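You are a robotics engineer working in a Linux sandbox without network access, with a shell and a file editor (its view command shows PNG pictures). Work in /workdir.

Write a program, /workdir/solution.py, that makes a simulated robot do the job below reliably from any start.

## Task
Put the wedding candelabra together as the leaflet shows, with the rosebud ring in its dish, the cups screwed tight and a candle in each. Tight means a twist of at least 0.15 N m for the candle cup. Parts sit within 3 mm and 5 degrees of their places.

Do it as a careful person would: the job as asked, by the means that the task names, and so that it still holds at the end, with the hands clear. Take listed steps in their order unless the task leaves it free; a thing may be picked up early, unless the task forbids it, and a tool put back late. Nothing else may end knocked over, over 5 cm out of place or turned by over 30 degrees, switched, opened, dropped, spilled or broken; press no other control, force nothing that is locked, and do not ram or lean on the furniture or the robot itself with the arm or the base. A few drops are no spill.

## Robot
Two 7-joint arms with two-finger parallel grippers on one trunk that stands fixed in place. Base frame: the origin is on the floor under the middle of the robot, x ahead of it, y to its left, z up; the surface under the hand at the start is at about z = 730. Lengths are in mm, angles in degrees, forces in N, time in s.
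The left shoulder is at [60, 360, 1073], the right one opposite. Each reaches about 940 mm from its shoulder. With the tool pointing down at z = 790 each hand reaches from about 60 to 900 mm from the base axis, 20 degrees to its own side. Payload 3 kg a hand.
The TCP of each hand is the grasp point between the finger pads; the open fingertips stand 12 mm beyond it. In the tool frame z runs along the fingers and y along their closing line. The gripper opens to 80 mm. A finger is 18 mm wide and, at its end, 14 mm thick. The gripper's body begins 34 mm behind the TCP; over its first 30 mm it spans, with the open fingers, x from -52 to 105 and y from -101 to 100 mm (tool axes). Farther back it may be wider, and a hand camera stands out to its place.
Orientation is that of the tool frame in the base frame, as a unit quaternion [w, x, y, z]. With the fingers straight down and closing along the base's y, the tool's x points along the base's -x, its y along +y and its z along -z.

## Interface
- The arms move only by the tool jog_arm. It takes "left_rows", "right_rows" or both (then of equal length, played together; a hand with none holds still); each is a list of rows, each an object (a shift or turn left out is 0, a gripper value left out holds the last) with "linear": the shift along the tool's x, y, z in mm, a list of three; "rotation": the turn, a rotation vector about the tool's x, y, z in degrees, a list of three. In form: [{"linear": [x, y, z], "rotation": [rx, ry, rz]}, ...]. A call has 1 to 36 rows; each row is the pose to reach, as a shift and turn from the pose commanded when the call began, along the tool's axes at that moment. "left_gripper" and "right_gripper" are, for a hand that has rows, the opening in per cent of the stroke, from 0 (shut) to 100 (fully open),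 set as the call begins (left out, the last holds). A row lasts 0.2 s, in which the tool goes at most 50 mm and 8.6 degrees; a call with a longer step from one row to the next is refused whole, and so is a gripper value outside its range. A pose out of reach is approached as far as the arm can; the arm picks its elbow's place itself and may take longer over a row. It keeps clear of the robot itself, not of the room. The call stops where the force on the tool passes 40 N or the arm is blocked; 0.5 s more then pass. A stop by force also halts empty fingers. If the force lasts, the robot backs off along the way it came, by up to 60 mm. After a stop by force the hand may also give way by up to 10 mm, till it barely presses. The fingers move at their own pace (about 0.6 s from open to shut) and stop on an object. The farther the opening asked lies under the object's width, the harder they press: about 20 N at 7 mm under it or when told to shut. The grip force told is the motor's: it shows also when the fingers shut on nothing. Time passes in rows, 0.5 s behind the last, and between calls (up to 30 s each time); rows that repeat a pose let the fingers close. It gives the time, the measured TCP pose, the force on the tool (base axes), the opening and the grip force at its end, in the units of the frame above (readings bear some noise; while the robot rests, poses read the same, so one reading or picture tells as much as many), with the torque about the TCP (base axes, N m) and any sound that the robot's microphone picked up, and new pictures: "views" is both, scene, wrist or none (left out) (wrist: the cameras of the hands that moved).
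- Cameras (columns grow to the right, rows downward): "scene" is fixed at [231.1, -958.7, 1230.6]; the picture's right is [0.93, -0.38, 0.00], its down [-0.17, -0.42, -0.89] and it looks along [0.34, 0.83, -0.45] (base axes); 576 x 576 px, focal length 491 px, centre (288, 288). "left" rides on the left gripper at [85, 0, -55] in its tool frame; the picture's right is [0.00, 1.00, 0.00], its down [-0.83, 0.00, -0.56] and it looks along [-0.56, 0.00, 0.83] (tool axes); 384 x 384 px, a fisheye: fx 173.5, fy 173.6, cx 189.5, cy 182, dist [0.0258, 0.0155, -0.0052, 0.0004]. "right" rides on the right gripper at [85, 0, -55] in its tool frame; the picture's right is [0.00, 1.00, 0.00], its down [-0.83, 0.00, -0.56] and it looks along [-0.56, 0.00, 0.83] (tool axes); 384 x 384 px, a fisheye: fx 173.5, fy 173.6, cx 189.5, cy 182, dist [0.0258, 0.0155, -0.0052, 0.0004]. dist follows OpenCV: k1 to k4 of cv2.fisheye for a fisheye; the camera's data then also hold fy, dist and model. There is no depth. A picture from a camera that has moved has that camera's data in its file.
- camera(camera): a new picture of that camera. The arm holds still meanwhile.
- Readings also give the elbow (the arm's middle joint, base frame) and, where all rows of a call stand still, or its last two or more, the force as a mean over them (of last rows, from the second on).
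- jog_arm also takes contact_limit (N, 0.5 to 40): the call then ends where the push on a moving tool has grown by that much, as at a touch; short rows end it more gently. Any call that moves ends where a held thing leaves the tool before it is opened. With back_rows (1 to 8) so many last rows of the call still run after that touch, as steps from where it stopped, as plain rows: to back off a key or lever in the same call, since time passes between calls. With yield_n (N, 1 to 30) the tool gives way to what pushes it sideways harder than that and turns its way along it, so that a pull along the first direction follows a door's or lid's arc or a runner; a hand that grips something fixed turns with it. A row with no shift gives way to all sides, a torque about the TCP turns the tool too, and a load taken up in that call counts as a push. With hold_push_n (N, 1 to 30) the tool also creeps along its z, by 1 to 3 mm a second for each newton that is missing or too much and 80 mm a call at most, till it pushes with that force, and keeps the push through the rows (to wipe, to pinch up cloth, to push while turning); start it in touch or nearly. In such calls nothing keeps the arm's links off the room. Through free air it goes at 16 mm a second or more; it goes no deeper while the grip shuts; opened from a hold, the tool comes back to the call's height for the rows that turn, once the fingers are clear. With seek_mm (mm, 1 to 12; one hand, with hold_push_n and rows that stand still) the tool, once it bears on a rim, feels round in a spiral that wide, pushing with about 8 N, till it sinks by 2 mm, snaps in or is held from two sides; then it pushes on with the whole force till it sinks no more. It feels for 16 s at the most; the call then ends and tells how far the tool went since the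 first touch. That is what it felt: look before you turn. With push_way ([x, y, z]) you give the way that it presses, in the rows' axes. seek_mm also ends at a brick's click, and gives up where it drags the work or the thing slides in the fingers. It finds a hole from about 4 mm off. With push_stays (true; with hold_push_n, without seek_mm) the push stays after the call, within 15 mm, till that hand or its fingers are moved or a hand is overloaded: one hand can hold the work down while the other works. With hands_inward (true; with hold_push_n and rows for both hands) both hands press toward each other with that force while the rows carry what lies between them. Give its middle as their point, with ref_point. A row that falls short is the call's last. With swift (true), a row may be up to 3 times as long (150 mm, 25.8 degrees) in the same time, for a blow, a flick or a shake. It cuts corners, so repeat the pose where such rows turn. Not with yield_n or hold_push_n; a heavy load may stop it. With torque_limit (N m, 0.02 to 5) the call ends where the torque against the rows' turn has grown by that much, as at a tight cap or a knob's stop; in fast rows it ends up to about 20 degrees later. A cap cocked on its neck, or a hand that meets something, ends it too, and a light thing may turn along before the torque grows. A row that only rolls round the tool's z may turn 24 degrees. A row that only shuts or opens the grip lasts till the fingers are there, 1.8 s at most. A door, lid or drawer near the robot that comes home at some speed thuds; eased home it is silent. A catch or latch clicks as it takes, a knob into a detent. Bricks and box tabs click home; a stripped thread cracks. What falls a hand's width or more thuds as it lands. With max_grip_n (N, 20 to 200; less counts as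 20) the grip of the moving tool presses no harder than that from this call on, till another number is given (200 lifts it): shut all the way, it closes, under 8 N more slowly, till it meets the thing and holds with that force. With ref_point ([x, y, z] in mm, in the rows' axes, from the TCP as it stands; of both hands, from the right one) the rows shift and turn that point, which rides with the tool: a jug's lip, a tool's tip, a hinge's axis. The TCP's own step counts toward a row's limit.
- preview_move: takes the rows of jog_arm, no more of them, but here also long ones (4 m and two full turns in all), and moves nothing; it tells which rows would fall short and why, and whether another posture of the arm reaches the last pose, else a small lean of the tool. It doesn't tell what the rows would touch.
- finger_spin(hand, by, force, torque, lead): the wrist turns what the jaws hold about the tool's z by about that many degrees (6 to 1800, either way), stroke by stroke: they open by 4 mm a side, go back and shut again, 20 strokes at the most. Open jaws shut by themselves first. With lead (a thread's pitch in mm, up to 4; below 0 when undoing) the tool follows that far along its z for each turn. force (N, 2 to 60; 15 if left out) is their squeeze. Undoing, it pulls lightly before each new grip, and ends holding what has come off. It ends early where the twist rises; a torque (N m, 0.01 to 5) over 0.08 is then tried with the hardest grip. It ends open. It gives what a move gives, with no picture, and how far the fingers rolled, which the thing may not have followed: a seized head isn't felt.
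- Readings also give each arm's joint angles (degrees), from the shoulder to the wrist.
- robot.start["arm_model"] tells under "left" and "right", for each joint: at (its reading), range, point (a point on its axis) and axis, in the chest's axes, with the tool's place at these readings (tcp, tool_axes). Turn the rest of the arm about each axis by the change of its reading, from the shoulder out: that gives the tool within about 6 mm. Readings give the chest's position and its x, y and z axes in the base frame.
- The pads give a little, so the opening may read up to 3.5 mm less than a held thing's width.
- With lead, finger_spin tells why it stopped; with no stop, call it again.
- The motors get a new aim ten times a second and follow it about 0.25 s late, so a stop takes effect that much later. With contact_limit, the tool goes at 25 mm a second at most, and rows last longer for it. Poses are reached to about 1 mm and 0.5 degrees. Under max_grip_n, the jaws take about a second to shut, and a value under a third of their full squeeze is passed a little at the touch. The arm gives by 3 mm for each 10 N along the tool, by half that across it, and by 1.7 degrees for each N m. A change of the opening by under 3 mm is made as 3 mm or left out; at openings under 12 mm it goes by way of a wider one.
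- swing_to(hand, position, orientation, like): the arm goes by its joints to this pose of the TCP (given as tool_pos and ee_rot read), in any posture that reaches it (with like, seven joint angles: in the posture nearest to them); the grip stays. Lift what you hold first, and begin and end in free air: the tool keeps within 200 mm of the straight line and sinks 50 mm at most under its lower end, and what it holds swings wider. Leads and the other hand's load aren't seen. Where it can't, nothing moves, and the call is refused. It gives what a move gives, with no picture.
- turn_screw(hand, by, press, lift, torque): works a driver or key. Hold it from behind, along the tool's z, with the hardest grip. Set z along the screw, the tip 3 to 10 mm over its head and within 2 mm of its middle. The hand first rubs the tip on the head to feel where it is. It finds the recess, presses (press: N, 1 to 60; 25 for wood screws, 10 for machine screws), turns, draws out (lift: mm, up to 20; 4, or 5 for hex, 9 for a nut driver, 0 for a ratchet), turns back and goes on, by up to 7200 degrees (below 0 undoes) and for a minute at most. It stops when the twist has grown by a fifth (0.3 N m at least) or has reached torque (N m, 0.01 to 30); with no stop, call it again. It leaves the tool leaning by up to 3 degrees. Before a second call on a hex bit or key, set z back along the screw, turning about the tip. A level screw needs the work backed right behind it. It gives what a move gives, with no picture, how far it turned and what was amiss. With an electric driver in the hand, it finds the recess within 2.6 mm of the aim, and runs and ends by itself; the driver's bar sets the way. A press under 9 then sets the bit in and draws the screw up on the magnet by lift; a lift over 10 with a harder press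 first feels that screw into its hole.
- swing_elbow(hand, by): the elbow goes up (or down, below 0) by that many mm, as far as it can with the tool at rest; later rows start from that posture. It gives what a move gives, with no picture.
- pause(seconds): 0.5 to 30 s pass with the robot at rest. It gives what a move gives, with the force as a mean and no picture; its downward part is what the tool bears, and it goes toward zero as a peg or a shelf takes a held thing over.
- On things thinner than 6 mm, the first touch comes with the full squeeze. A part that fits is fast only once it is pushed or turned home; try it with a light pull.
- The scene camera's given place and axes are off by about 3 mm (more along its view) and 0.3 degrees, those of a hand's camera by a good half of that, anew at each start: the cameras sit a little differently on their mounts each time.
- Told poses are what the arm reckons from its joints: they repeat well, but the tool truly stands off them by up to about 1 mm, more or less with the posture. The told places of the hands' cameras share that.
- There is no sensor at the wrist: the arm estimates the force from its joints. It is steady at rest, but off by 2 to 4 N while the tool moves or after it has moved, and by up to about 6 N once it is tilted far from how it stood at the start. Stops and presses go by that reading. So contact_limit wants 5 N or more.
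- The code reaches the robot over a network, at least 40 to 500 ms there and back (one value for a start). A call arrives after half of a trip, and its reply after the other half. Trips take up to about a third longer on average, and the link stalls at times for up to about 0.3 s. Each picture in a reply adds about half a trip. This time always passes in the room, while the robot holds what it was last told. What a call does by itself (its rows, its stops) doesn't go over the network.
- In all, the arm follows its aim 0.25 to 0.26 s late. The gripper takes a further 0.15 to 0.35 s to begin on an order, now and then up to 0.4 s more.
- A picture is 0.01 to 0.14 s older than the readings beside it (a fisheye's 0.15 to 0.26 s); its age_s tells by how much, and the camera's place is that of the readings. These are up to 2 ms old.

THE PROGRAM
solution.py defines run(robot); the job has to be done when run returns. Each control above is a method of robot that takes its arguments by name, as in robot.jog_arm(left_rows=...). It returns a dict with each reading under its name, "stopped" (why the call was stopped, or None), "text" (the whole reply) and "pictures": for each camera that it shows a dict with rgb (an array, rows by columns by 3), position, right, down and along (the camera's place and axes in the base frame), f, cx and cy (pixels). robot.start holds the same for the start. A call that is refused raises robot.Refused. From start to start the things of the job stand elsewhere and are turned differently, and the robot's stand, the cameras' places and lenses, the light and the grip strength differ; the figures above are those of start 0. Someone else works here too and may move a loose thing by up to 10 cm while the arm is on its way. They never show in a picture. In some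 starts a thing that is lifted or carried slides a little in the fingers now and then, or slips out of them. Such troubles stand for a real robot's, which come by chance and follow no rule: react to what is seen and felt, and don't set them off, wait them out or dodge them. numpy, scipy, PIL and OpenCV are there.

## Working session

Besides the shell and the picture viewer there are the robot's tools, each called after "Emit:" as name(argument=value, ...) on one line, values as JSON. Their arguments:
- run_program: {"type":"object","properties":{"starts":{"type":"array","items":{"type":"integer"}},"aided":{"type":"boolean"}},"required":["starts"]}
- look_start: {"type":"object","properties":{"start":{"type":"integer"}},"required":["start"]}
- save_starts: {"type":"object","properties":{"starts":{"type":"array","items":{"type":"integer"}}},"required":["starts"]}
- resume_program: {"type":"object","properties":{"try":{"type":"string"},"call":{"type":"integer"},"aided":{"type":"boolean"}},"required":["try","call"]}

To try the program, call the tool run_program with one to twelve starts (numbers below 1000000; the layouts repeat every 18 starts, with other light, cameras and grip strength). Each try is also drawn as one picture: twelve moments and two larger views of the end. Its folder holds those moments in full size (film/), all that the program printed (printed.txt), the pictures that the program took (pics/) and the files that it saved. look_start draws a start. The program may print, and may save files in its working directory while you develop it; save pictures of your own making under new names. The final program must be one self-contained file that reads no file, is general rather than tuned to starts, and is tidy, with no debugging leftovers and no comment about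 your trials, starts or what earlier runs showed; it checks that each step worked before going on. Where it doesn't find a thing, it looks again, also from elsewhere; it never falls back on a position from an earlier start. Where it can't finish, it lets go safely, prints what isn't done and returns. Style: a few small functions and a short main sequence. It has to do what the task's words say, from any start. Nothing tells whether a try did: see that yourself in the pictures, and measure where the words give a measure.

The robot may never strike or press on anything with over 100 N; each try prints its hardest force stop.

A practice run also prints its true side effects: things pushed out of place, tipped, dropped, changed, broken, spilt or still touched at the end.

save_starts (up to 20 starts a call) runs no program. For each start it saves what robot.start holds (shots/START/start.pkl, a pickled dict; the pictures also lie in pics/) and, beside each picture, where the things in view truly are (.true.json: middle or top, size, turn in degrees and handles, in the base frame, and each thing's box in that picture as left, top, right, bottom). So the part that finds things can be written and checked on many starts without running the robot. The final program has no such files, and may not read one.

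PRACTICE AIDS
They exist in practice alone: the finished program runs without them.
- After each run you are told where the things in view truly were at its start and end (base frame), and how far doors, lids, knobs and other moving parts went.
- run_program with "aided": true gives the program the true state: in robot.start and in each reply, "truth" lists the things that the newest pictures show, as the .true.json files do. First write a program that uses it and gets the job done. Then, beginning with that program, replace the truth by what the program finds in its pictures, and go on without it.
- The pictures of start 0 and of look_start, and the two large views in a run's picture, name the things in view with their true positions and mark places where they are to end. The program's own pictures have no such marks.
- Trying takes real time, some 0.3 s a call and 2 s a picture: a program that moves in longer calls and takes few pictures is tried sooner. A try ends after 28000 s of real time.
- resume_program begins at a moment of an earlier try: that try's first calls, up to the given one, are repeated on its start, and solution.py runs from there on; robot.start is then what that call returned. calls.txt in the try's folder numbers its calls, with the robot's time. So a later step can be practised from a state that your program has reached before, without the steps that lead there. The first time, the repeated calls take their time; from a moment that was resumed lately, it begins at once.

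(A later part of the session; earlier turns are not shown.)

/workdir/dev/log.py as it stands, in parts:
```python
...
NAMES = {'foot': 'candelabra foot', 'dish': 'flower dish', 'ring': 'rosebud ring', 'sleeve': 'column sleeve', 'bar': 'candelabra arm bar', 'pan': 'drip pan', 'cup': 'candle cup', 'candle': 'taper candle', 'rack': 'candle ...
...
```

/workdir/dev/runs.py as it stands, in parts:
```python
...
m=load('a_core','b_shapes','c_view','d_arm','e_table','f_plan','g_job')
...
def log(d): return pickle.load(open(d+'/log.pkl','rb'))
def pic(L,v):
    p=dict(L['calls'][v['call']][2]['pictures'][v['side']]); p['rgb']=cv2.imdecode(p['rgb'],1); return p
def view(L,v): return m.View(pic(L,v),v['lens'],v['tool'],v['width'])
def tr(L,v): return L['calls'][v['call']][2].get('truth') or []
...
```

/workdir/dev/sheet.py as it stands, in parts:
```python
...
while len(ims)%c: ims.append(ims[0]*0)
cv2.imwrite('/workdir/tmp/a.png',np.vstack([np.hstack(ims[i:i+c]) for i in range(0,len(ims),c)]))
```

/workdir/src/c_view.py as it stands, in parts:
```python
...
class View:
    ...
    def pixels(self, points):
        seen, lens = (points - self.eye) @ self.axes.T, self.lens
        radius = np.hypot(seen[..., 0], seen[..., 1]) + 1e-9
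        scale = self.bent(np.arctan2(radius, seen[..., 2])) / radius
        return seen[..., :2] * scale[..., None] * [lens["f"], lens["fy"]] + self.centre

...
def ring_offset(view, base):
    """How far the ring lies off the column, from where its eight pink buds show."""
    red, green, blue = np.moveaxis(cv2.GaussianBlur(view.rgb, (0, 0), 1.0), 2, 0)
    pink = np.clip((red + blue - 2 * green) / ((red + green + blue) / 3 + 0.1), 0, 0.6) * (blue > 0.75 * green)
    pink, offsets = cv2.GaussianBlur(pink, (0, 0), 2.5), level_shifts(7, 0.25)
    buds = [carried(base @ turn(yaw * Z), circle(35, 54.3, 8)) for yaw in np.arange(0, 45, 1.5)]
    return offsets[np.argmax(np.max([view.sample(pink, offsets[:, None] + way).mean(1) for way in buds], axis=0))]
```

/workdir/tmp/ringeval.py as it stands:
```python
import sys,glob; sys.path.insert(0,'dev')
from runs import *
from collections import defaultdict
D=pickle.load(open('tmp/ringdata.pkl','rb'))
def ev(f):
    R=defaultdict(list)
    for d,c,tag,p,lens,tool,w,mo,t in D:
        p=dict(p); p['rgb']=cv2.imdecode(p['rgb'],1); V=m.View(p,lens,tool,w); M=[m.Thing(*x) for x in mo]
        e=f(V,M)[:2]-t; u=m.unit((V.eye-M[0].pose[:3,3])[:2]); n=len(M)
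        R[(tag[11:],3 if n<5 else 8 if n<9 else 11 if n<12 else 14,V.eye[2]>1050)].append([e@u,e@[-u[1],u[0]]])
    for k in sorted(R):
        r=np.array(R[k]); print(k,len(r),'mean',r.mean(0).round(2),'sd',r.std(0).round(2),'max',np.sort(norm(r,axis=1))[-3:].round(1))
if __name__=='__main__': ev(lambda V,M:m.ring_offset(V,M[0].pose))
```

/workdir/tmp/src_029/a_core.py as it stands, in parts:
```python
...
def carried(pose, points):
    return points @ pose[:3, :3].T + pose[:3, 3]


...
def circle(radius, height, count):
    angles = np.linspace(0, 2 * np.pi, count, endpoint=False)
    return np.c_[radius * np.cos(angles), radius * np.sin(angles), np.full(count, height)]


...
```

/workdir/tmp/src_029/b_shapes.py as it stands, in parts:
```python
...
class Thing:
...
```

```bash
cd /workdir && cat src/a_core.py src/b_shapes.py src/c_view.py
```

```text
"""Puts the wedding candelabra together, as its leaflet shows.

The hand cameras find the parts by their outlines and map what stands around them. Each part is
taken with a grip that suits both the place where it lies and its seat, is set on by touch, and is
looked at before the next one. Lengths are in mm, angles in degrees, poses are 4 x 4 matrices.
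"""
import copy
import itertools
from dataclasses import dataclass, replace
from functools import cached_property, partial

import cv2
import numpy as np
from numpy.linalg import inv, norm
from scipy import ndimage
from scipy.spatial.transform import Rotation

TABLE = 730.0
X, Y, Z = np.eye(3)


class Mishap(Exception):
    """A step didn't work; it may be tried again."""


# ---------------------------------------------------------------- geometry

def unit(v):
    return v / (norm(v, axis=-1, keepdims=True) + 1e-12)


def shift(*offset):
    pose = np.eye(4)
    pose[:3, 3] = np.hstack(offset)
    return pose


def turn(rotation_vector):
    pose = np.eye(4)
    pose[:3, :3] = Rotation.from_rotvec(rotation_vector, degrees=True).as_matrix()
    return pose


def rotation_of(pose):
    return Rotation.from_matrix(pose[:3, :3]).as_rotvec(degrees=True)


def down(yaw=0.0, pitch=0.0):
    """The fingers point down; a pitch above 0 lifts the camera's side of the hand."""
    return turn(yaw * Z) @ turn((180 + pitch) * Y)


def raised(pose, by):
    return shift(by * Z) @ pose


def carried(pose, points):
    return points @ pose[:3, :3].T + pose[:3, 3]


def bearing(v):
    return np.degrees(np.arctan2(v[1], v[0]))


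def angle(a, b):
    return np.degrees(np.arccos(np.clip(unit(a) @ unit(b), -1, 1)))


def wrapped(degrees, period=360):
    return (degrees + period / 2) % period - period / 2


def apart(a, b):
    """The level distance between two poses."""
    return norm(a[:2, 3] - b[:2, 3])


def circle(radius, height, count):
    angles = np.linspace(0, 2 * np.pi, count, endpoint=False)
    return np.c_[radius * np.cos(angles), radius * np.sin(angles), np.full(count, height)]


def level_shifts(reach, step):
    ticks = np.arange(-reach, reach + step / 2, step)
    return np.array(list(itertools.product(ticks, ticks, [0])))


def between(start, end, step=40.0):
    """Poses a row apart from start to end, which are given as (x, y, z, yaw, the tilt as a rotation vector)."""
    count = int(max(norm((end - start)[:3]) / step, norm((end - start)[3:]) / 7.5)) + 1
    codes, poses = np.linspace(start, end, count + 1)[1:], np.tile(np.eye(4), (count, 1, 1))
    yaws, flip, tilts = (Rotation.from_rotvec(v, degrees=True) for v in (codes[:, 3:4] * Z, 180 * Y, codes[:, 4:]))
    poses[:, :3, :3], poses[:, :3, 3] = (yaws * flip * tilts).as_matrix(), codes[:, :3]
    return list(poses)


# ---------------------------------------------------------------- the parts, as unions of convex pieces

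def lathe(*runs, x=0.0):
    """A turned shape about the z axis; each run of (radius, height) pairs is one convex piece."""
    return [np.vstack([circle(radius, height, 32) for radius, height in run]) + x * X for run in runs]


def block(xs, ys, zs, gap=10.0):
    """Points on the faces of a box."""
    ticks = [np.linspace(low, high, int((high - low) / gap) + 2) for low, high in (xs, ys, zs)]
    points = np.array(list(itertools.product(*ticks)))
    return points[((points == points.min(0)) | (points == points.max(0))).any(1)]


def bar_shape():
    pieces = lathe([(12.5, 0), (12.5, 22)])
    for side in (-1, 1):
        pieces += lathe([(10, 0), (10, 20)], [(12.5, 20), (12.5, 22)], [(3, 22), (3, 30)], x=side * ARM)
        bends = [3.6 * BALL + [side * x, 0, z] for x, z in ((12, 12), (24, 17), (46, 7), (56, 5), (68, 9))]
        pieces += [np.vstack(pair) for pair in zip(bends, bends[1:])]
    return pieces


ARM = 78.0
BALL = unit(block((-1, 1), (-1, 1), (-1, 1), 1.5))
SHAPES = {
    "foot": lathe([(60, 0), (62.5, 3), (62.5, 5.5), (55, 11), (30, 20)], [(22, 20), (22, 32)], [(6.3, 32), (6.3, 87)],
                  [(5.5, 87), (5.5, 110)], [(3, 110), (3, 119)]),
    "dish": lathe([(47.5, 0), (53.8, 14), (53.5, 16)]),
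    "ring": lathe([(36, 0), (42.8, 6), (42.5, 13), (37.5, 23)]),
    "sleeve": lathe([(12.7, 0), (12.7, 7)], [(9, 7), (12.2, 17), (13.4, 27), (12.2, 37), (9, 47)],
                    [(12.7, 47), (12.7, 54)]),
    "bar": bar_shape(),
    "pan": lathe([(12, 0), (24.6, 4.5), (25, 10.5), (23, 12)]),
    "cup": lathe([(8.7, 0), (8.7, 8)], [(9, 8), (13.2, 14), (14, 20), (14.1, 36)]),
    "candle": lathe([(10.3, 0), (10.3, 92), (4, 106)]),
    "rack": [block((-95, 95), (-30, 30), (0, 34), 30)],
}
UPRIGHT = np.eye(4)
RESTS = {kind: [UPRIGHT] for kind in SHAPES} | {
    "sleeve": [UPRIGHT, shift(0, 0, 14) @ turn(90 * Y)],
    "cup": [UPRIGHT] + [shift(0, 0, z) @ turn(tilt * Y) for z, tilt in ((14.3, 90), (8.2, 70), (36, 180))],
    "candle": [shift(0, 0, 10.5) @ turn(90 * Y), UPRIGHT],
}
SEATS = {"dish": 32, "ring": 35, "sleeve": 35, "bar": 89, "pan": 111, "cup": 116.5, "candle": 128}
STUD = 119     # how high the three studs end
SLACK = {"dish": 25, "sleeve": 25, "bar": 18, "candle": 17}     # a part that stays higher over its seat is on a rim
STEPS = [(kind, 0) for kind in ("dish", "ring", "sleeve", "bar")] + [
    (kind, offset) for kind in ("pan", "cup", "candle") for offset in (0, -ARM, ARM)]
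COUNTS = {kind: 3 if kind in ("pan", "cup", "candle") else 1 for kind in SHAPES}
HOLLOW = ("dish", "ring", "pan")
COLOURS = {"brass": ("foot", "dish", "sleeve", "bar", "pan", "cup"), "flowers": ("ring",), "wood": ("rack",),
           "wax": ("candle",)}


def fingers(opening):
    """Both fingers in the tool frame."""
    tip, root = block((-9, 9), (0, 14), (-4, 12), 7), block((-10, 10), (6, 26), (-34, -22))
    finger = [tip, np.vstack([tip[tip[:, 2] < -3], root])]
    return [(piece + opening / 2 * Y) * [1, side, 1] for piece in finger for side in (-1, 1)]


def pads(opening):
    return [(block((-8.5, 8.5), (0.7, 8.7), (-4.5, 12), 20) + opening / 2 * Y) * [1, side, 1] for side in (-1, 1)]


CAMERA, WRIST = np.array([85.0, 0, -55]), np.array([0.0, 0, -207])
HAND = np.vstack([block((-20, 20), (-100, 100), (-100, -34)), block((-52, -30), (-16, 16), (-75, -44)),
                  block((75, 107), (-15, 15), (-80, -50)), block((25, 85), (-12, 12), (-100, -80)),
                  block((-25, 25), (30, 90), (-150, -110)),
                  *lathe([(46 if z > -150 else 55, z) for z in range(-260, -100, 15)])])


@dataclass(eq=False)
class Thing:
    kind: str
    pose: np.ndarray
    score: float = 0.0

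    def pieces(self):
        return [carried(self.pose, piece) for piece in SHAPES[self.kind]]

    def middle(self):
        return carried(self.pose, MIDDLES[self.kind])


MIDDLES = {kind: np.vstack(pieces)[:, 2].max() * (0.15 if kind == "foot" else 0.5) * Z
           for kind, pieces in SHAPES.items()}
SPANS = {kind: np.ptp(np.vstack(pieces), axis=0) for kind, pieces in SHAPES.items()}


# ---------------------------------------------------------------- pictures

class View:
    """A hand camera's picture, with its colours taken relative to the table's grey."""

    def __init__(self, picture, lens_error, tool, opening):
        self.lens, self.tool, self.opening = picture, tool, opening
        self.centre = np.array([picture["cx"], picture["cy"]]) - 0.5
        self.axes = np.array([picture["right"], picture["down"], picture["along"]])
        self.eye = picture["position"] + tool[:3, :3] @ lens_error
        rgb = picture["rgb"].astype(np.float32) + 1
        some = rgb[30:230:3, 60:330:3].reshape(-1, 3)
        tint = np.abs(np.log(some / some.mean(1, keepdims=True))).max(1)
        self.rgb = rgb / np.median(some[tint < max(0.16, np.percentile(tint, 20))], 0)
        self.chroma = np.ptp(self.rgb, axis=2)
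        rows, columns = np.indices(self.chroma.shape)
        across, below = columns - picture["cx"], rows - picture["cy"]
        self.in_frame = (np.hypot(across, below) < 200) & (below < 112 - 0.0011 * across ** 2)
        self.in_frame[:3] = self.in_frame[:, :3] = self.in_frame[:, -3:] = False
        self.open = self.in_frame & ~self.cover([carried(tool, piece) for piece in fingers(opening)])

    def bent(self, theta):
        return theta * np.polyval([*self.lens["dist"][::-1], 1], theta ** 2)

    def pixels(self, points):
        seen, lens = (points - self.eye) @ self.axes.T, self.lens
        radius = np.hypot(seen[..., 0], seen[..., 1]) + 1e-9
        scale = self.bent(np.arctan2(radius, seen[..., 2])) / radius
        return seen[..., :2] * scale[..., None] * [lens["f"], lens["fy"]] + self.centre

    def spot(self, mask, height):
        """Where the ray through the middle of a mask meets this height."""
        moments, lens, thetas = cv2.moments(mask.view(np.uint8)), self.lens, np.linspace(0, 1.5, 100)
        flat = np.array([moments["m10"], moments["m01"]]) / max(moments["m00"], 1) - self.centre
        theta = np.interp(norm(flat) / lens["f"], self.bent(thetas), thetas)
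        ray = np.r_[np.sin(theta) * unit(flat), np.cos(theta)] @ self.axes
        return self.eye + ray * (height - self.eye[2]) / min(ray[2], -0.05)

    def sample(self, image, points):
        """The image's values where these points show; 0 outside the picture."""
        where = self.pixels(points)
        return ndimage.map_coordinates(image, [where[..., 1], where[..., 0]], order=1, output=np.float32)

    def cover(self, pieces):
        """The pixels that these convex pieces cover."""
        mask = np.zeros(self.chroma.shape, np.uint8)
        for piece in pieces:
            cv2.fillConvexPoly(mask, cv2.convexHull(np.int32(16 * self.pixels(piece))), 1, shift=4)
        return mask.view(bool)

    def past(self, thing, margin=4):
        """This view without the thing's place in it."""
        view = copy.copy(self)
        view.open = self.open & ~ndimage.binary_dilation(self.cover(thing.pieces()), iterations=margin)
        return view

    def coloured(self, colour):
        red, green, blue = np.moveaxis(cv2.GaussianBlur(self.rgb, (0, 0), 0.7), 2, 0)
        light = (red + green + blue) / 3 + 0.1
        warmth, redness = (red - blue) / light, (red - green) / np.maximum(red - blue, 0.01)
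        mask = {"brass": (warmth > 0.36) & (redness < 0.4) & (redness > 0.1) | (warmth > 0.15) & (light > 1.8),
                "warm": warmth > 0.3,
                "wood": (warmth > 0.3) & (redness > 0.41) & (redness < 0.58),
                "wax": (warmth > 0.09) & (warmth < 0.34) & (light > 0.6),
                "flowers": (light < 0.95) & (self.chroma > 0.13 * light) & (warmth > -0.05) & (warmth < 0.5)
                & ((redness < 0.1) | (redness > 0.62))}[colour]
        return ndimage.binary_closing(mask, iterations=3 if colour == "flowers" else 1) & self.open

    @cached_property
    def bare(self):
        """Where the picture shows nothing but a table top."""
        tone = np.log(cv2.GaussianBlur(self.rgb, (0, 0), 1.0) + 0.1)
        slope = np.hypot(cv2.Sobel(tone, -1, 1, 0), cv2.Sobel(tone, -1, 0, 1)).max(2) / 8
        plain = ndimage.binary_opening((slope < 0.028) & self.open)
        labels, count = ndimage.label(plain & (np.ptp(tone, axis=2) < 0.16))
        grey_top = labels == 1 + np.argmax(np.bincount(labels.ravel(), minlength=count + 2)[1:])
        blue_top = plain & (tone[..., 2] - tone[..., 0] > 0.3)
        return ndimage.binary_dilation(grey_top | blue_top, iterations=2)


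def outline(view, pieces):
    """Points along the silhouette of convex pieces, about a pixel apart, and their outward normals."""
    along = unit(pieces[0].mean(0) - view.eye)
    across = unit(np.cross(along, view.axes[1] + 0.1))
    basis = view.lens["f"] * np.array([across, np.cross(along, across)]).T
    points, normals, walls = [], [], []
    for piece in pieces:
        rays = piece - view.eye
        flat = rays @ basis / np.maximum(rays @ along, 1)[:, None]
        ring = cv2.convexHull(np.float32(flat), returnPoints=False)[:, 0]
        ring = np.r_[ring, ring[0]]
        corners, sides = rays[ring[:-1]], np.diff(rays[ring], axis=0)
        walls.append(unit(np.cross(sides, corners)))
        lengths = np.r_[0, np.cumsum(norm(np.diff(flat[ring], axis=0), axis=1))]
        at = np.interp(np.arange(0.5, lengths[-1], 1.2), lengths, np.arange(len(lengths)))
        points.append(corners[at.astype(int)] + (at % 1)[:, None] * sides[at.astype(int)])
        normals.append(walls[-1][at.astype(int)])
    points, normals = np.vstack(points), np.vstack(normals)
    outermost = np.all([((points + 0.3 * normals) @ wall.T).max(1) > 0 for wall in walls], axis=0)
    return points[outermost] + view.eye, normals[outermost]


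def edges(view, image, points, normals, reach):
    """For each outline point: how many pixels farther out the image drops, whether that drop is clear,
    and whether the picture can't tell, because the point is hidden or lies before another thing."""
    steps = np.arange(-reach - 2, reach + 2.1, 0.5)
    pixel = norm(points - view.eye, axis=1) / view.lens["f"]
    profiles = view.sample(image, points[:, None] + (pixel[:, None] * steps)[..., None] * normals[:, None])
    drops = -ndimage.gaussian_filter1d(profiles, 1.0, order=1, mode="nearest")
    rows = np.arange(len(points))
    best = 4 + np.argmax((drops * np.exp(-0.5 * (steps / reach) ** 2))[:, 4:-4], 1)
    before, peak, after = (drops[rows, best + k] for k in (-1, 0, 1))
    offsets = steps[best] + 0.5 * np.clip((before - after) / np.minimum(2 * (before - 2 * peak + after), -1e-6), -1, 1)
    inside, outside = profiles[rows, best - 4], profiles[rows, best + 4]
    shown = view.sample(view.open if image is view.chroma else view.in_frame, points) > 0.9
    clear = shown & (inside - outside > 0.07) & (outside < 0.5 * inside)
    return offsets, pixel, clear, ~shown | ~clear & (outside > 0.12)


def match(views, pieces, frame, doubt, images=None, reaches=(6, 4, 3, 2, 2)):
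    """Moves the pieces till their outline lies on the pictures' edges; gives that motion and a score up to 1.

    doubt tells how far they may be off: three shifts and three turns, in the axes of frame."""
    local, moved, doubt = [carried(inv(frame), piece) for piece in pieces], frame, np.array(doubt, float)
    total = np.zeros(7)
    for reach in reaches:
        found = []
        for view, image in zip(views, images or [view.chroma for view in views]):
            points, normals = outline(view, [carried(moved, piece) for piece in local])
            offsets, pixel, clear, hidden = edges(view, image, points, normals, reach)
            levers = np.radians(np.cross(points - moved[:3, 3], normals))
            slopes = np.c_[normals @ moved[:3, :3], levers @ moved[:3, :3]] * doubt / pixel[:, None]
            found.append((np.c_[slopes, np.full(len(pixel), 0.3)], offsets, clear, hidden))
        slopes, offsets, clear, hidden = map(np.concatenate, zip(*found))
        step = np.zeros(7)
        for spread in (0.5, 0.3, 0.2, 0.2):
            weights = clear / (1 + ((offsets - slopes @ step) / (spread * reach)) ** 2)
            weighted = slopes.T * weights
            step = np.linalg.solve(weighted @ slopes + np.eye(7), weighted @ offsets - total)
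        total[:6] += step[:6]
        moved = moved @ shift(step[:3] * doubt[:3]) @ turn(step[3:6] * doubt[3:])
    hits = clear & (np.abs(offsets - slopes[:, :6] @ step[:6]) < 1.0)
    return moved @ inv(frame), hits.sum() / (len(hits) - 0.6 * hidden.sum() + 1)


def lens_error(views):
    """How far the camera sits from its told place, from where the dark finger pads show."""
    shifts = []
    for view in views:
        dark = np.maximum(0, 0.8 - view.rgb.mean(2))
        pieces = [carried(view.tool, pad) for pad in pads(view.opening)]
        motion, _ = match([view], pieces, view.tool, (2, 2, 2, 0, 0, 0), [dark], (4, 3, 2, 2))
        shifts.append((inv(view.tool) @ motion @ view.tool)[:3, 3])
    return -np.median(shifts, 0)


def refined(thing, views, doubt=(8, 8, 0.3, 0, 0, 15)):
    motion, score = match(views, thing.pieces(), shift(thing.middle()), doubt)
    return Thing(thing.kind, motion @ thing.pose, score)


def guesses(view, blob, kinds):
    """The things lying on the table that would look most like this blob."""
    _, _, wide, high = cv2.boundingRect(blob.view(np.uint8))
    size = np.hypot(wide, high) * norm(view.spot(blob, TABLE + 15) - view.eye) / view.lens["f"]
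    found = []
    for kind in kinds:
        if not 0.5 < size / norm(SPANS[kind]) < 1.5:
            continue
        for rest in RESTS[kind]:
            yaws = range(0, 180, 10) if kind in ("bar", "rack") else [0] if abs(rest[2, 2]) > 0.5 else range(0, 360, 30)
            options = []
            for yaw in yaws:
                thing = Thing(kind, shift(TABLE * Z) @ turn(yaw * Z) @ rest)
                place = view.spot(blob, thing.middle()[2])
                thing.pose = shift(place - thing.middle()) @ thing.pose
                thing.pose = shift(place - view.spot(view.cover(thing.pieces()) & view.open, place[2])) @ thing.pose
                cover = view.cover(thing.pieces()) & view.open
                thing.score = np.count_nonzero(cover & blob) / np.count_nonzero(cover | blob)
                options.append(thing)
            found += sorted(options, key=lambda t: -t.score)[:3]
    return sorted([t for t in found if t.score > 0.4], key=lambda t: -t.score)[:6]


def witnesses(views, point):
    """The views that show a point best."""
    showing = [view for view in views if view.sample(view.open, point[None])[0] > 0.9]
    return sorted(showing, key=lambda view: norm(view.eye - point))[:4]


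def blobs(views, kinds, reach=260.0):
    """The patches that have the colour of one of these kinds and lie on the grey table, the nearest first."""
    found = []
    for view, colour in itertools.product(views, COLOURS):
        suspects = [kind for kind in COLOURS[colour] if kind in kinds]
        if not suspects:
            continue
        labels, _ = ndimage.label(view.coloured(colour), np.ones((3, 3)))
        bluish = view.rgb[..., 2] > 1.3 * view.rgb[..., 0]
        for label in np.flatnonzero(np.bincount(labels.ravel())[1:] > 30) + 1:
            blob = ndimage.binary_fill_holes(labels == label)
            spot = view.spot(blob, TABLE + 15)
            around = ndimage.binary_dilation(blob, iterations=6) & ~blob
            if norm((spot - view.eye)[:2]) < reach and bluish[around].mean() < 0.1:
                found.append((norm(spot - view.eye), view, blob, suspects))
    return [entry[1:] for entry in sorted(found, key=lambda entry: entry[0])]


def detect(views, kinds, known):
    """Things of these kinds that lie on the table and aren't known yet, the surest first."""
    found = []
    for view, blob, suspects in blobs(views, kinds):
        settled = known + [t for t in found if t.score > 0.8]
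        rest = blob & ~ndimage.binary_dilation(view.cover([p for t in settled for p in t.pieces()]), iterations=3)
        if np.count_nonzero(rest) < max(30, 0.08 * np.count_nonzero(blob)):
            continue
        fits = [refined(t, witnesses(views, t.middle()) or [view]) for t in guesses(view, rest, suspects)]
        found += sorted(fits, key=lambda t: t.score)[-1:]
    return sorted([t for t in found if t.score > (0.65 if t.kind == "rack" else 0.55)], key=lambda t: -t.score)


def share(thing, view, mask):
    """Which share of the thing's place in the picture the mask covers."""
    place = view.cover(thing.pieces()) & view.open
    return np.count_nonzero(mask & place) / (np.count_nonzero(place) + 1)


def gap(a, b):
    """How far two guesses at the same thing lie apart."""
    return np.abs(np.vstack(a.pieces()) - np.vstack(b.pieces())).max()


def search_stand(view, base, with_bar):
    """The rough motion that brings the foot's rim, and the ends of the bar, to where the view shows brass."""
    brass = cv2.GaussianBlur(np.float32(view.coloured("brass")), (0, 0), 1.5)
    spots = base[:3, 3] + level_shifts(120, 4)
    rim, beyond = (view.sample(brass, spots[:, None] + circle(radius, 6, 24)).mean(1) for radius in (57, 69))
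    found = shift(spots[np.argmax(rim - beyond)] - base[:3, 3]) @ base
    ways = [found @ turn(yaw * Z) for yaw in (range(-90, 90, 3) if with_bar else [0])]
    arms = np.array([[side * x, 0, 100] for side in (-1, 1) for x in (62, ARM)])
    return max(ways, key=lambda way: view.sample(brass, carried(way, arms)).sum()) @ inv(base)


def ring_offset(view, base):
    """How far the ring lies off the column, from where its eight pink buds show."""
    red, green, blue = np.moveaxis(cv2.GaussianBlur(view.rgb, (0, 0), 1.0), 2, 0)
    pink = np.clip((red + blue - 2 * green) / ((red + green + blue) / 3 + 0.1), 0, 0.6) * (blue > 0.75 * green)
    pink, offsets = cv2.GaussianBlur(pink, (0, 0), 2.5), level_shifts(7, 0.25)
    buds = [carried(base @ turn(yaw * Z), circle(35, 54.3, 8)) for yaw in np.arange(0, 45, 1.5)]
    return offsets[np.argmax(np.max([view.sample(pink, offsets[:, None] + way).mean(1) for way in buds], axis=0))]
```

```bash
cd /workdir && cat dev/log.py dev/offring.py tmp/ringeval3.py
```

```text
# ================================================================ development logging
import pickle, time, traceback, sys
np.set_printoptions(precision=1, suppress=True, linewidth=200)
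LOG = dict(views=[], calls=[]); JOB = []; OUT = open('log.txt', 'w')
def say(*a): print('[%d %.0f]' % (len(LOG['calls']), LOG.get('t', 0)), *a, file=OUT, flush=True)
class Spy:
    def __init__(s, r): s.r = r; s.start = r.start; s.Refused = r.Refused
    def __getattr__(s, name):
        def call(**k):
            rep = getattr(s.r, name)(**k); LOG['t'] = rep.get('time_s', LOG.get('t', 0)); LOG['truth'] = rep.get('truth') or LOG.get('truth')
            keep = {a: b for a, b in rep.items() if a not in ('pictures',)}
            keep['pictures'] = {c: {**p, 'rgb': cv2.imencode('.png', p['rgb'])[1]} for c, p in (rep.get('pictures') or {}).items()}
            LOG['calls'].append((name, k, keep))
            if name == 'preview_move':
                if 'short' in rep['text']: say('    PREVIEW', rep['text'][:200])
            elif name != 'camera':
                h = k.get('hand') or ('left' if 'left_rows' in k else 'right')
                extra = [l for l in rep['text'].split('\n') if not l.startswith(('left', 'right', 'chest', 'time_s', 'stops so'))]
                if extra or 'contact_limit' in k: say('   ', name, h, [a for a in k if a in ('contact_limit', 'seek_mm')], rep[h + '_tool_pos'], 'F', rep[h + '_wrist_force'], 'w', rep[h + '_grip_width'], [e[:110] for e in extra])
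            return rep
        return call
def hook(cls, name, before=None, after=None):
    f = getattr(cls, name)
    def g(*a, **k):
        b = before(*a, **k) if before else None
        r = f(*a, **k)
        if after: after(r, b, *a, **k)
        return r
    setattr(cls, name, g)
NAMES = {'foot': 'candelabra foot', 'dish': 'flower dish', 'ring': 'rosebud ring', 'sleeve': 'column sleeve', 'bar': 'candelabra arm bar', 'pan': 'drip pan', 'cup': 'candle cup', 'candle': 'taper candle', 'rack': 'candle rack'}
def versus(t):
    c = carried(t.pose, (55 if t.kind == 'candle' else 59.5 if t.kind == 'foot' else MIDDLES[t.kind][2]) * Z)
    T = [u for u in LOG.get('truth') or [] if u['name'] == NAMES[t.kind]]
    if not T: return ''
    u = min(T, key=lambda u: norm(c - u['centre'])); return 'ERR %s %s tilt %s yaw %s' % (t.kind, c - u['centre'], u['tilt'], u['yaw'])
def state(job): return dict(loose=[(t.kind, t.pose) for t in job.table.loose], mounted=[(t.kind, t.pose) for t in job.table.mounted], held=job.held and (job.held.thing.kind, job.held.grip))
def looked(view, b, arm):
    LOG['views'].append(dict(call=len(LOG['calls']) - 1, tag=sys._getframe(3 if sys._getframe(2).f_code.co_name == 'sight_base' else 2).f_code.co_name, side=arm.side, tool=arm.pose, width=arm.width, lens=arm.lens_error, **state(JOB[0])))
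hook(Arm, 'look', after=looked)
hook(Arm, 'swing', after=lambda r, b, arm, goal: say('swing', arm.side, r, b, arm.joints), before=lambda arm, goal: arm.joints)
hook(Job, '__init__', after=lambda r, b, job, robot: JOB.append(job))
hook(Job, 'survey', after=lambda r, b, job, **k: say('survey', [a.lens_error for a in job.arms], 'lacks', [k for k in SHAPES if job.table.lacks(k)], [(t.kind, t.middle().round()) for t in job.table.loose if t.score and t.score < .68]))
hook(Job, 'take', before=lambda job, p: say('TAKE', p.thing.kind, p.arm.side, p.thing.middle(), 'cost %.0f' % p.cost, 'pick', p.arm.coded(p.thing.pose @ p.grip, 0)[[3, 5]], 'place', p.arm.coded(p.goal @ p.grip, 0)[[0, 1, 2, 3, 5]]),
     after=lambda r, b, job, p: say('  took', p.arm.width, p.arm.joints.round()))
hook(Job, 'drag', before=lambda job, t, arm, a, b: say('DRAG', t.kind, t.middle(), arm.coded(a, 0), arm.coded(b, 0)))
hook(Job, 'approach', after=lambda r, b, job, arm, thing, *a: say('  seen', r.middle() - thing.middle(), versus(r)))
hook(Job, 'sight_slide', before=lambda job, v: job.held.grip, after=lambda r, b, job, v: say('  slide %.0f' % norm((job.held.grip - b)[:3, 3]), versus(job.held_part())))
hook(Table, 'follow_mounted', before=lambda t, v: t.mounted[0].pose, after=lambda r, b, t, v: say('  base', 'LOST' if r is None else '', (t.mounted[0].pose - b)[:3, 3], 'yaw %.1f' % bearing(t.mounted[0].pose[:3, 0]), versus(t.mounted[0]), versus(t.mounted[-1])))
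hook(Arm, 'touch', after=lambda r, b, arm, *a: say('  touch %.1f' % r))
hook(Job, 'seat', after=lambda r, b, job, p: say('  SEATED', p.thing.kind, r))
_lower = Job.lower
def lower(arm, place, kind):
    r = _lower(arm, place, kind); say('  LOWERED', kind, r, (arm.pose - place)[:3, 3]); return r
Job.lower = staticmethod(lower)
hook(Job, 'drop_ring', after=lambda r, b, job, arm, place, *a: say('  LOWERED ring', r, (arm.pose - place)[:3, 3]))
_ro = ring_offset
def ring_offset(view, base):
    r = _ro(view, base); g = lambda n: [np.array(u['centre'][:2]) for u in LOG.get('truth') or [] if u['name'] == NAMES[n]]
    say('  RING', r[:2], g('ring') and g('ring')[0] - g('foot')[0]); return r
hook(Table, 'shows', after=lambda r, b, t, v, p: r or say('  NOT SHOWN', p.kind))
hook(Mishap, '__init__', before=lambda e, *a: say('MISHAP', *a))
_run = run
def run(robot):
    LOG['start'] = {k: v for k, v in robot.start.items() if k != 'pictures'}
    try: _run(Spy(robot))
    except Exception: say(traceback.format_exc()); print(traceback.format_exc()[-600:])
    finally:
        say('END', 'cpu %.0f' % time.process_time()); LOG['others'] = JOB[0].table.others; pickle.dump(LOG, open('log.pkl', 'wb'))

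# ---------------- stress test: leaves the ring off the middle
_cr = Job.centre_ring; DONE = []
def centre_ring(job, tol):
    if tol > 1.5: return _cr(job, tol)
    if not DONE:
        a = np.radians(job.arms[0].lens_error[0] * 1000); job.sight_from_aside(); job.push_ring(np.array([np.cos(a), np.sin(a), 0]), 9); DONE.append(1)
Job.centre_ring = centre_ring
hook(Job, 'push_ring', before=lambda job, o, d: say('PUSH', o, d), after=lambda r, b, job, o, d: say('  pushed', job.arm_at_work.side, job.arm_at_work.coded(job.arm_at_work.pose, 0)))
import sys; sys.path.insert(0,'/workdir/tmp'); sys.path.insert(0,'/workdir/dev')
from ringeval2 import *
import ringeval
ringeval.D[:]=[x for x in ringeval.D if 'aside' in x[2]]
R,H,B,low=map(float,sys.argv[1:])
def f(V,M):
    base=lowbase(V,M)[1] if low else M[0].pose
    pink=cv2.GaussianBlur(pinkof(V),(0,0),B); offsets=m.level_shifts(7,.25)
    buds=[m.carried(base@m.turn(y*m.Z),m.circle(R,H,8)) for y in np.arange(0,45,1.5)]
    return offsets[np.argmax(np.max([V.sample(pink,offsets[:,None]+w).mean(1) for w in buds],axis=0))]
print(sys.argv[1:]); ev(f)
```

```bash
cd /workdir && cat tmp/ringeval.py tmp/ringeval2.py; grep -B3 "RING" runs/030_start18/log.txt | cut -c1-200 | head -40;  grep -B3 "RING" runs/030_start32/log.txt | cut -c1-200 | head
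```

```text
import sys,glob; sys.path.insert(0,'dev')
from runs import *
from collections import defaultdict
D=pickle.load(open('tmp/ringdata.pkl','rb'))
def ev(f):
    R=defaultdict(list)
    for d,c,tag,p,lens,tool,w,mo,t in D:
        p=dict(p); p['rgb']=cv2.imdecode(p['rgb'],1); V=m.View(p,lens,tool,w); M=[m.Thing(*x) for x in mo]
        e=f(V,M)[:2]-t; u=m.unit((V.eye-M[0].pose[:3,3])[:2]); n=len(M)
        R[(tag[11:],3 if n<5 else 8 if n<9 else 11 if n<12 else 14,V.eye[2]>1050)].append([e@u,e@[-u[1],u[0]]])
    for k in sorted(R):
        r=np.array(R[k]); print(k,len(r),'mean',r.mean(0).round(2),'sd',r.std(0).round(2),'max',np.sort(norm(r,axis=1))[-3:].round(1))
if __name__=='__main__': ev(lambda V,M:m.ring_offset(V,M[0].pose))
import sys; sys.path.insert(0,'tmp')
from ringeval import *
from scipy import ndimage
def pinkof(view,b=2.5):
    red, green, blue = np.moveaxis(cv2.GaussianBlur(view.rgb, (0, 0), 1.0), 2, 0)
    pink = np.clip((red + blue - 2 * green) / ((red + green + blue) / 3 + 0.1), 0, 0.6) * (blue > 0.75 * green)
    return pink
def lowbase(V,M):
    W=V
    for t in M[3:]: W=W.past(t,2)
    mo,_=m.match([W],M[0].pieces()+M[1].pieces(),M[0].pose,(3,3,0,0,0,0),reaches=(3,2,2)); return W,mo@M[0].pose
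def f1(V,M):
    return m.ring_offset(V,lowbase(V,M)[1])
def f2(V,M):
    W,base=lowbase(V,M); pink=cv2.GaussianBlur(pinkof(V),(0,0),2.5); offsets=m.level_shifts(7,.25)
    vis=cv2.GaussianBlur(np.float32(W.open),(0,0),2.5)
    buds=[m.carried(base@m.turn(y*m.Z),m.circle(32.5,54.8,8)) for y in range(0,45,3)]
    S=np.array([V.sample(pink,offsets[:,None]+w) for w in buds]); y,o=np.unravel_index(np.argmax(S.mean(2)),S.shape[:2])
    keep=V.sample(vis,offsets[o]+buds[y])>.8
    if keep.sum()<2: keep[:]=True
    y,o=np.unravel_index(np.argmax(S[...,keep].mean(2)),S.shape[:2]); return offsets[o]
def f3(V,M):
    W,base=lowbase(V,M); pink=cv2.GaussianBlur(np.float32(pinkof(V)>.12),(0,0),2.5); offsets=m.level_shifts(7,.25)
    buds=[m.carried(base@m.turn(y*m.Z),m.circle(32.5,54.8,8)) for y in range(0,45,3)]
    S=np.array([V.sample(pink,offsets[:,None]+w) for w in buds]); y,o=np.unravel_index(np.argmax(S.mean(2)),S.shape[:2]); return offsets[o]
if __name__=='__main__':
  for f in sys.argv[1:]: print(f); ev(globals()[f])
[605 1263]   SEATED candle True
[609 1266]   base  [-0.5  0.3  0. ] yaw 90.7 ERR foot [1.  1.4 0.5] tilt 0 yaw -89.0 ERR candle [ 0.1  0.4 -0. ] tilt 0 yaw -44.0
[612 1268]   base  [-0.2 -0.1  0. ] yaw 90.7 ERR foot [0.8 1.3 0.5] tilt 0 yaw -89.0 ERR candle [-0.1  0.3 -0. ] tilt 0 yaw -44.0
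[612 1268]   RING [-2.8 -0.2] [-2. -1.]
--
[621 1284]     jog_arm right ['contact_limit'] [358.5, -85.0, 793.1] F [-3.0, -3.3, 0.4] w 0.0 []
[623 1287]   pushed right [353.6 -83.  831.2 155.8  -0.4  70.   -0. ]
[629 1295]   base  [-0.2  0.5 -0. ] yaw 91.0 ERR foot [0.9 1.4 0.5] tilt 0 yaw -89.0 ERR candle [-0.5  0.4 -0. ] tilt 0 yaw -44.0
[629 1295]   RING [-2.2 -0.8] [-2. -1.]
--
[639 1312]     jog_arm right ['contact_limit'] [355.8, -97.4, 793.9] F [-3.3, -2.5, -0.4] w 0.0 []
[641 1315]   pushed right [349.  -95.9 830.9 168.4  -0.1  69.8   0. ]
[646 1322]   base  [-0.8  0.2 -0. ] yaw 91.2 ERR foot [0.5 1.2 0.5] tilt 0 yaw -89.0 ERR candle [-1.2  0.2 -0. ] tilt 0 yaw -44.0
[646 1322]   RING [-1.5 -1.8] [ 0. -1.]
--
[656 1338]     jog_arm right ['contact_limit'] [356.4, -96.9, 793.9] F [-3.3, -2.2, -1.5] w 0.0 []
[658 1342]   pushed right [348.9 -96.7 831.1 168.7   0.2  69.6   0. ]
[664 1350]   base  [-0.5  0.6  0. ] yaw 91.3 ERR foot [0.7 1.7 0.5] tilt 0 yaw -89.0 ERR candle [-1.1  0.7 -0. ] tilt 0 yaw -44.0
[664 1350]   RING [-0.8 -2.2] [ 0. -1.]
--
[673 1369]     jog_arm right ['contact_limit'] [452.6, -138.7, 793.5] F [-2.5, -4.6, 1.3] w 0.0 []
[675 1373]   pushed right [ 459.9 -144.   831.   -33.5    0.    69.9   -0. ]
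[681 1381]   base  [ 0.3  0.8 -0. ] yaw 91.1 ERR foot [ 1.  -0.2  0.5] tilt 0 yaw -89.0 ERR candle [-0.5 -1.2 -0. ] tilt 0 yaw -44.0
[681 1381]   RING [-0.5 -2.5] [-1.  0.]
--
[691 1398]     jog_arm right ['contact_limit'] [456.3, -133.6, 793.3] F [-1.9, -3.6, 2.1] w 0.0 []
[693 1401]   pushed right [ 463.5 -136.9  831.4  -26.2   -0.1   69.9    0. ]
[699 1409]   base  [0.2 0.7 0. ] yaw 91.1 ERR foot [ 1.1 -0.2  0.5] tilt 0 yaw -89.0 ERR candle [-0.5 -1.2 -0. ] tilt 0 yaw -44.0
[699 1409]   RING [-0.8 -2.5] [-1.  0.]
--
[709 1425]     jog_arm right ['contact_limit'] [454.0, -138.1, 793.2] F [-3.9, -2.2, 2.5] w 0.0 []
[711 1429]   pushed right [ 459.8 -141.9  831.2  -31.6   -0.4   69.9    0. ]
[717 1437]   base  [ 0.2  0.7 -0. ] yaw 91.1 ERR foot [ 0.9 -0.2  0.5] tilt 0 yaw -89.0 ERR candle [-0.6 -1.3 -0. ] tilt 0 yaw -44.0
[717 1437]   RING [-0.5 -2.5] [-1.  0.]
[564 1254]   SEATED candle True
[568 1258]   base  [-0.4  0.2  0. ] yaw 11.3 ERR foot [-1.4  0.4  0.5] tilt 0 yaw -168.0 ERR candle [-0.9  0.8 -0. ] tilt 0 yaw -94.0
[571 1260]   base  [ 0.1 -0.1  0. ] yaw 11.4 ERR foot [-1.3  0.3  0.5] tilt 0 yaw -168.0 ERR candle [-0.9  0.8 -0. ] tilt 0 yaw -94.0
[571 1260]   RING [-0.5 -0.5] [-3. -1.]
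```

```bash
cd /workdir && cat src/e_table.py
```

```text
# ---------------------------------------------------------------- the table

CELL, CORNER, GRID = 2.5, np.array([340.0, -850.0]), (336, 640)
MARGINS = (2, 6, 12, 20)
SHOULDER = np.array([60.0, 360.0])


def widened(heights, by):
    return cv2.dilate(heights, cv2.getStructuringElement(cv2.MORPH_ELLIPSE, (2 * round(by / CELL) + 1,) * 2))


def stamped(pieces):
    """How high these pieces stand over each cell of the grid."""
    heights = np.zeros(GRID, np.float32)
    for piece in sorted(pieces, key=lambda p: p[:, 2].max()):
        corners = np.int32(16 * (piece[:, :2] - CORNER) / CELL)[:, ::-1].copy()
        cv2.fillConvexPoly(heights, cv2.convexHull(corners), piece[:, 2].max(), shift=4)
    return heights


def carved(views):
    """How high anything may stand over each cell: up to where some picture sees past it to a table top."""
    level = np.moveaxis(np.indices(GRID)[:, ::2, ::2], 0, 2) * CELL + CORNER
    spots, hidden = np.insert(level, 2, TABLE, axis=2), np.ones(level.shape[:2], bool)
    while hidden.any() and spots[..., 2].max() < TABLE + 280:
        hidden[hidden] = np.all([view.sample(view.bare, spots[hidden]) < 0.5 for view in views], axis=0)
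        spots[hidden, 2] += 10
    return np.float32(spots[..., 2] * (spots[..., 2] > TABLE + 10)).repeat(2, 0).repeat(2, 1)


class Skyline:
    """Tells how far points stay from all that stands on the table."""

    def __init__(self, heights):
        self.layers = [np.pad(widened(heights, margin), 1) + margin for margin in MARGINS]

    def room(self, points):
        cells = tuple(np.int32(np.clip((points[:, :2] - CORNER) / CELL + 1.5, 0, np.add(GRID, 1))).T)
        room = 0
        for margin, layer in zip(MARGINS, self.layers):
            if np.any(points[:, 2] < np.maximum(layer[cells], TABLE + 1)):
                break
            room = margin
        return room


@dataclass
class Table:
    """What is known of the loose parts, of the candelabra and of whatever else stands about."""
    loose: list
    mounted: list
    others: np.ndarray

    def things(self, kind=None):
        return [thing for thing in self.loose + self.mounted if kind in (None, thing.kind)]

    def pieces(self):
        return [piece for thing in self.things() for piece in thing.pieces()]

    def without(self, thing):
        return Table([other for other in self.loose if other is not thing],
                     [other for other in self.mounted if other is not thing], self.others)

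    def skyline(self, seat=None):
        """With a seat, the column that a part goes over on its way there is left out."""
        pieces = [p for p in self.pieces() if seat is None or norm(p[:, :2] - seat[:2, 3], axis=1).max() > 19]
        return Skyline(np.maximum(self.others, stamped(pieces)))

    def airspace(self):
        """The skyline for a travelling hand, which gives the parts a wider berth."""
        return Skyline(np.maximum(self.others, widened(stamped(self.pieces()), 10) + 10))

    def free_spot(self):
        """A place in the open that both arms reach, well away from the parts that are fetched last."""
        late = stamped([piece for kind in ("pan", "cup", "rack") for t in self.things(kind) for piece in t.pieces()])
        taken = np.maximum(self.others, stamped(self.pieces()))
        room = np.minimum(*[ndimage.distance_transform_edt(heights == 0) * CELL / wanted
                            for heights, wanted in ((late, 165), (taken, 105))])
        spots = np.array(list(itertools.product(range(410, 661, 15), range(-300, 301, 15))))
        spots = spots[norm(np.abs(spots) - SHOULDER, axis=1) > 425]
        cells = tuple(np.int32((spots - CORNER) / CELL).T)
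        merit = np.minimum(room[cells], 1) - norm(spots - [410, -50], axis=1) / 1600
        return shift(spots[np.argmax(merit)], TABLE)

    def map_others(self, views):
        heights = np.where(widened(stamped(self.pieces()), 22) > 0, np.float32(0), carved(views))
        self.others = np.minimum(heights, self.others) if self.others.any() else heights

    def forget(self, thing):
        self.loose = [other for other in self.loose if other is not thing and self.bearer(other) is not thing]

    def bearer(self, thing):
        """What stands on the table for this thing: the rack for a candle in it, else the thing itself."""
        racked = thing.kind == "candle" and thing.pose[2, 2] > 0.9 and thing.pose[2, 3] > TABLE + 4
        return self.things("rack")[0] if racked else thing

    def review(self, views):
        """Forgets the loose things that these views show to have moved, and adds those that are new."""
        for thing in [thing for thing in self.loose if self.bearer(thing) is thing]:
            near = [view for view in witnesses(views, thing.middle()) if angle(view.eye - thing.middle(), Z) < 55]
            if near:
                fit = refined(thing, near)
                if fit.score > 0.6 and gap(fit, thing) > 7:
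                    self.forget(thing)
                    self.loose.append(fit)
                elif fit.score < 0.6 and share(thing, near[0], near[0].bare) > 0.35:
                    self.forget(thing)
        self.add(views, [kind for kind in SHAPES if kind != "candle"])
        for rack in self.things("rack"):
            self.review_rack(views, rack)
        self.add(views, ["candle"])

    def review_rack(self, views, rack):
        for hole in (-65, 0, 65):
            candle = Thing("candle", rack.pose @ shift(hole, 0, 8))
            known = [other for other in self.things("candle") if apart(other.pose, candle.pose) < 15]
            shares = [share(candle, view, view.coloured("wax")) for view in witnesses(views, candle.middle())]
            if shares and known and np.mean(shares) < 0.15:
                self.forget(known[0])
            elif shares and not known and np.mean(shares) > 0.4 and self.lacks("candle"):
                self.loose.append(candle)

    def lacks(self, kind):
        return len(self.things(kind)) < COUNTS[kind]

    def add(self, views, kinds):
        for thing in detect(views, [kind for kind in kinds if self.lacks(kind)], self.things()):
            gaps = [norm(thing.middle() - other.middle()) / (SPANS[thing.kind][1] + SPANS[other.kind][1])
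                    for other in self.things()]
            if self.lacks(thing.kind) and min(gaps, default=1) > 0.4:
                self.loose.append(thing)

    def follow_mounted(self, view):
        """Moves the candelabra to where this view shows it, and gives that motion; None if it doesn't show."""
        base, pieces = self.mounted[0].pose, [piece for thing in self.mounted for piece in thing.pieces()]
        with_bar = any(thing.kind == "bar" for thing in self.mounted)
        doubt = (4, 4, 0, 0, 0, 3 * with_bar)
        for guess in (np.eye(4), search_stand(view, base, with_bar)):
            motion, score = match([view], [carried(guess, p) for p in pieces], guess @ base, doubt)
            if score > 0.4:
                for thing in self.mounted:
                    thing.pose = motion @ guess @ thing.pose
                return motion @ guess
        return None

    def shows(self, view, part):
        """Whether a mounted part's colour shows where no other part accounts for it, as far as the view can tell."""
        for other in self.without(part).mounted if part.kind != "ring" else ():
            view = view.past(other, 1)
        colour, = [colour for colour, kinds in COLOURS.items() if part.kind in kinds]
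        hidden = np.count_nonzero(view.cover(part.pieces()) & view.open) < 60
        return hidden or share(part, view, view.coloured(colour)) > 0.15
```

```bash
cd /workdir && cat dev/runs.py | head -60; ls tmp/*.pkl; cat tmp/ringdata*.py 2>/dev/null | head -30; grep -l ringdata tmp/*.py dev/*.py
```

```text
from off import *
m=load('a_core','b_shapes','c_view','d_arm','e_table','f_plan','g_job')
inv=np.linalg.inv; norm=np.linalg.norm
def log(d): return pickle.load(open(d+'/log.pkl','rb'))
def pic(L,v):
    p=dict(L['calls'][v['call']][2]['pictures'][v['side']]); p['rgb']=cv2.imdecode(p['rgb'],1); return p
def view(L,v): return m.View(pic(L,v),v['lens'],v['tool'],v['width'])
def tr(L,v): return L['calls'][v['call']][2].get('truth') or []
def mid(kind): return (55 if kind=='candle' else 59.5 if kind=='foot' else m.MIDDLES[kind][2])*m.Z
def true_of(L,v,kind,pose):
    c=m.carried(pose,mid(kind)); T=[u for u in tr(L,v) if u['name']==NAMES[kind]]
    if not T: return None,None
    u=min(T,key=lambda u:norm(c-u['centre'])); return u,np.array(u['centre'])-c
class FakeRobot:
    def __init__(s,L): s.start=L['start']
def job_at(L,call):
    """the job's state as of the last picture up to this call, with the arms as they stood at the call"""
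    v=[v for v in L['views'] if v['call']<=call][-1]; J=m.Job(FakeRobot(L))
    J.table=m.Table([m.Thing(k,p) for k,p in v['loose']],[m.Thing(k,p) for k,p in v['mounted']],L['others'])
    r=[c[2] for c in L['calls'][:call+1] if 'left_tool_pos' in c[2]][-1]
    for a in J.arms: a.note(r)
    return J,v
def top(J,name='a'):
    h=np.maximum(J.table.others,m.stamped(J.table.pieces())); im=cv2.applyColorMap(np.uint8(np.clip((h-730)*(h>0),0,255)),cv2.COLORMAP_TURBO); im[h==0]=255
    cv2.imwrite('/workdir/tmp/%s.png'%name,cv2.resize(im[::-1,::-1],None,fx=2,fy=2,interpolation=cv2.INTER_NEAREST))
tmp/P.pkl
tmp/ba.pkl
tmp/d0.pkl
tmp/d1.pkl
tmp/hard0.pkl
tmp/hard1.pkl
tmp/ringdata.pkl
tmp/ro.pkl
tmp/wax.pkl
tmp/ringeval.py
tmp/ringlate.py
```

```bash
cd /workdir && cat tmp/ringlate.py; cat > tmp/ringshow.py <<'E'
import sys; sys.path.insert(0,'dev')
from runs import *
ims=[]
for d,idx in (('runs/030_start18',(-4,-7,-9,-15)),('runs/030_start32',(-4,)),('runs/030_start34',(-4,-6,-8))):
    L=log(d); A=[v for v in L['views'] if 'aside' in v['tag']]
    A=A[:-3]
    for v in ([A[-1],A[-4],A[-5],A[-7]] if '18' in d else [A[-1]] if '32' in d else A[-3:]):
        V=view(L,v); M=[m.Thing(*x) for x in v['mounted']]
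        base=M[0].pose
        g=lambda n:[np.array(u['centre']) for u in tr(L,v) if u['name']==NAMES[n]][0]
        c=V.pixels(m.carried(base,np.array([0,0,50.]))); S=5; h=50
        x0,y0=int(c[0])-h,int(c[1])-h
        im=pic(L,v)['rgb']; im=np.pad(im,((60,60),(60,60),(0,0)))[y0+60:y0+60+2*h,x0+60:x0+60+2*h]
        im=cv2.resize(im,None,fx=S,fy=S,interpolation=cv2.INTER_CUBIC)
        ring=g('ring'); pts=m.circle(35,54.3,90)+[ring[0],ring[1],730]
        for p in V.pixels(pts): cv2.circle(im,(int((p[0]-x0+.5)*S),int((p[1]-y0+.5)*S)),1,(0,0,255),-1)
        e=m.ring_offset(V,base)[:2]
        cv2.putText(im,'%s %s t%s'%(d[-2:],e,(ring-g('foot'))[:2]),(5,20),0,.6,(255,255,0),2)
        print(d,V.eye-base[:3,3],e,(ring-g('foot'))[:2],base[:2,3]-g('foot')[:2])
        ims.append(im)
cv2.imwrite('tmp/a.png',np.vstack([np.hstack(ims[:4]),np.hstack(ims[4:8])])[...,::-1])
E
python3 tmp/ringshow.py
```

```text
import sys,glob; sys.path.insert(0,'dev')
from runs import *
from collections import defaultdict
D=[]
for d in sorted(glob.glob('runs/02[4578]_*')):
    try: L=log(d)
    except Exception as e: continue
    for v in L['views']:
        if not v['tag'].startswith('sight_from') or len(v['mounted'])<3: continue
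        if v['tag']=='sight_from_above' and len(v['mounted'])>4: continue
        g=lambda n:[np.array(u['centre'][:2]) for u in tr(L,v) if u['name']==NAMES[n]]
        if not(g('ring') and g('foot')): continue
        V=view(L,v); T=m.Table([],[m.Thing(k,p) for k,p in v['mounted']],None)
        if T.follow_mounted(V) is None: continue
        D.append((d[5:],v['call'],v['tag'],L['calls'][v['call']][2]['pictures'][v['side']],v['lens'],v['tool'],v['width'],[(t.kind,t.pose) for t in T.mounted],g('ring')[0]-g('foot')[0]))
pickle.dump(D,open('tmp/ringdata.pkl','wb')); print(len(D))
runs/030_start18 [-130.91   73.5   309.04] [-0.25 -1.75] [-1.  0.] [ 0.69 -0.93]
runs/030_start18 [145.88 -36.27 309.15] [-1.   -1.75] [ 0. -1.] [1.19 1.12]
runs/030_start18 [145.79 -36.69 309.64] [-2.25 -1.25] [ 0. -1.] [1.28 1.03]
runs/030_start18 [ 105.79 -104.25  399.54] [-3.   -0.25] [-2. -1.] [1.03 1.4 ]
runs/030_start32 [ -83.87 -123.7   399.6 ] [-0.25 -0.75] [-3. -1.] [-1.42  0.43]
runs/030_start34 [-146.18   44.15  312.5 ] [ 3.   -1.75] [ 2. -2.] [-0.43 -1.55]
runs/030_start34 [-145.86   44.56  312.4 ] [ 2. -2.] [ 1. -2.] [-0.24 -1.65]
runs/030_start34 [-145.83   44.92  312.11] [-0.25 -0.75] [-2. -2.] [-0.57 -1.82]
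```

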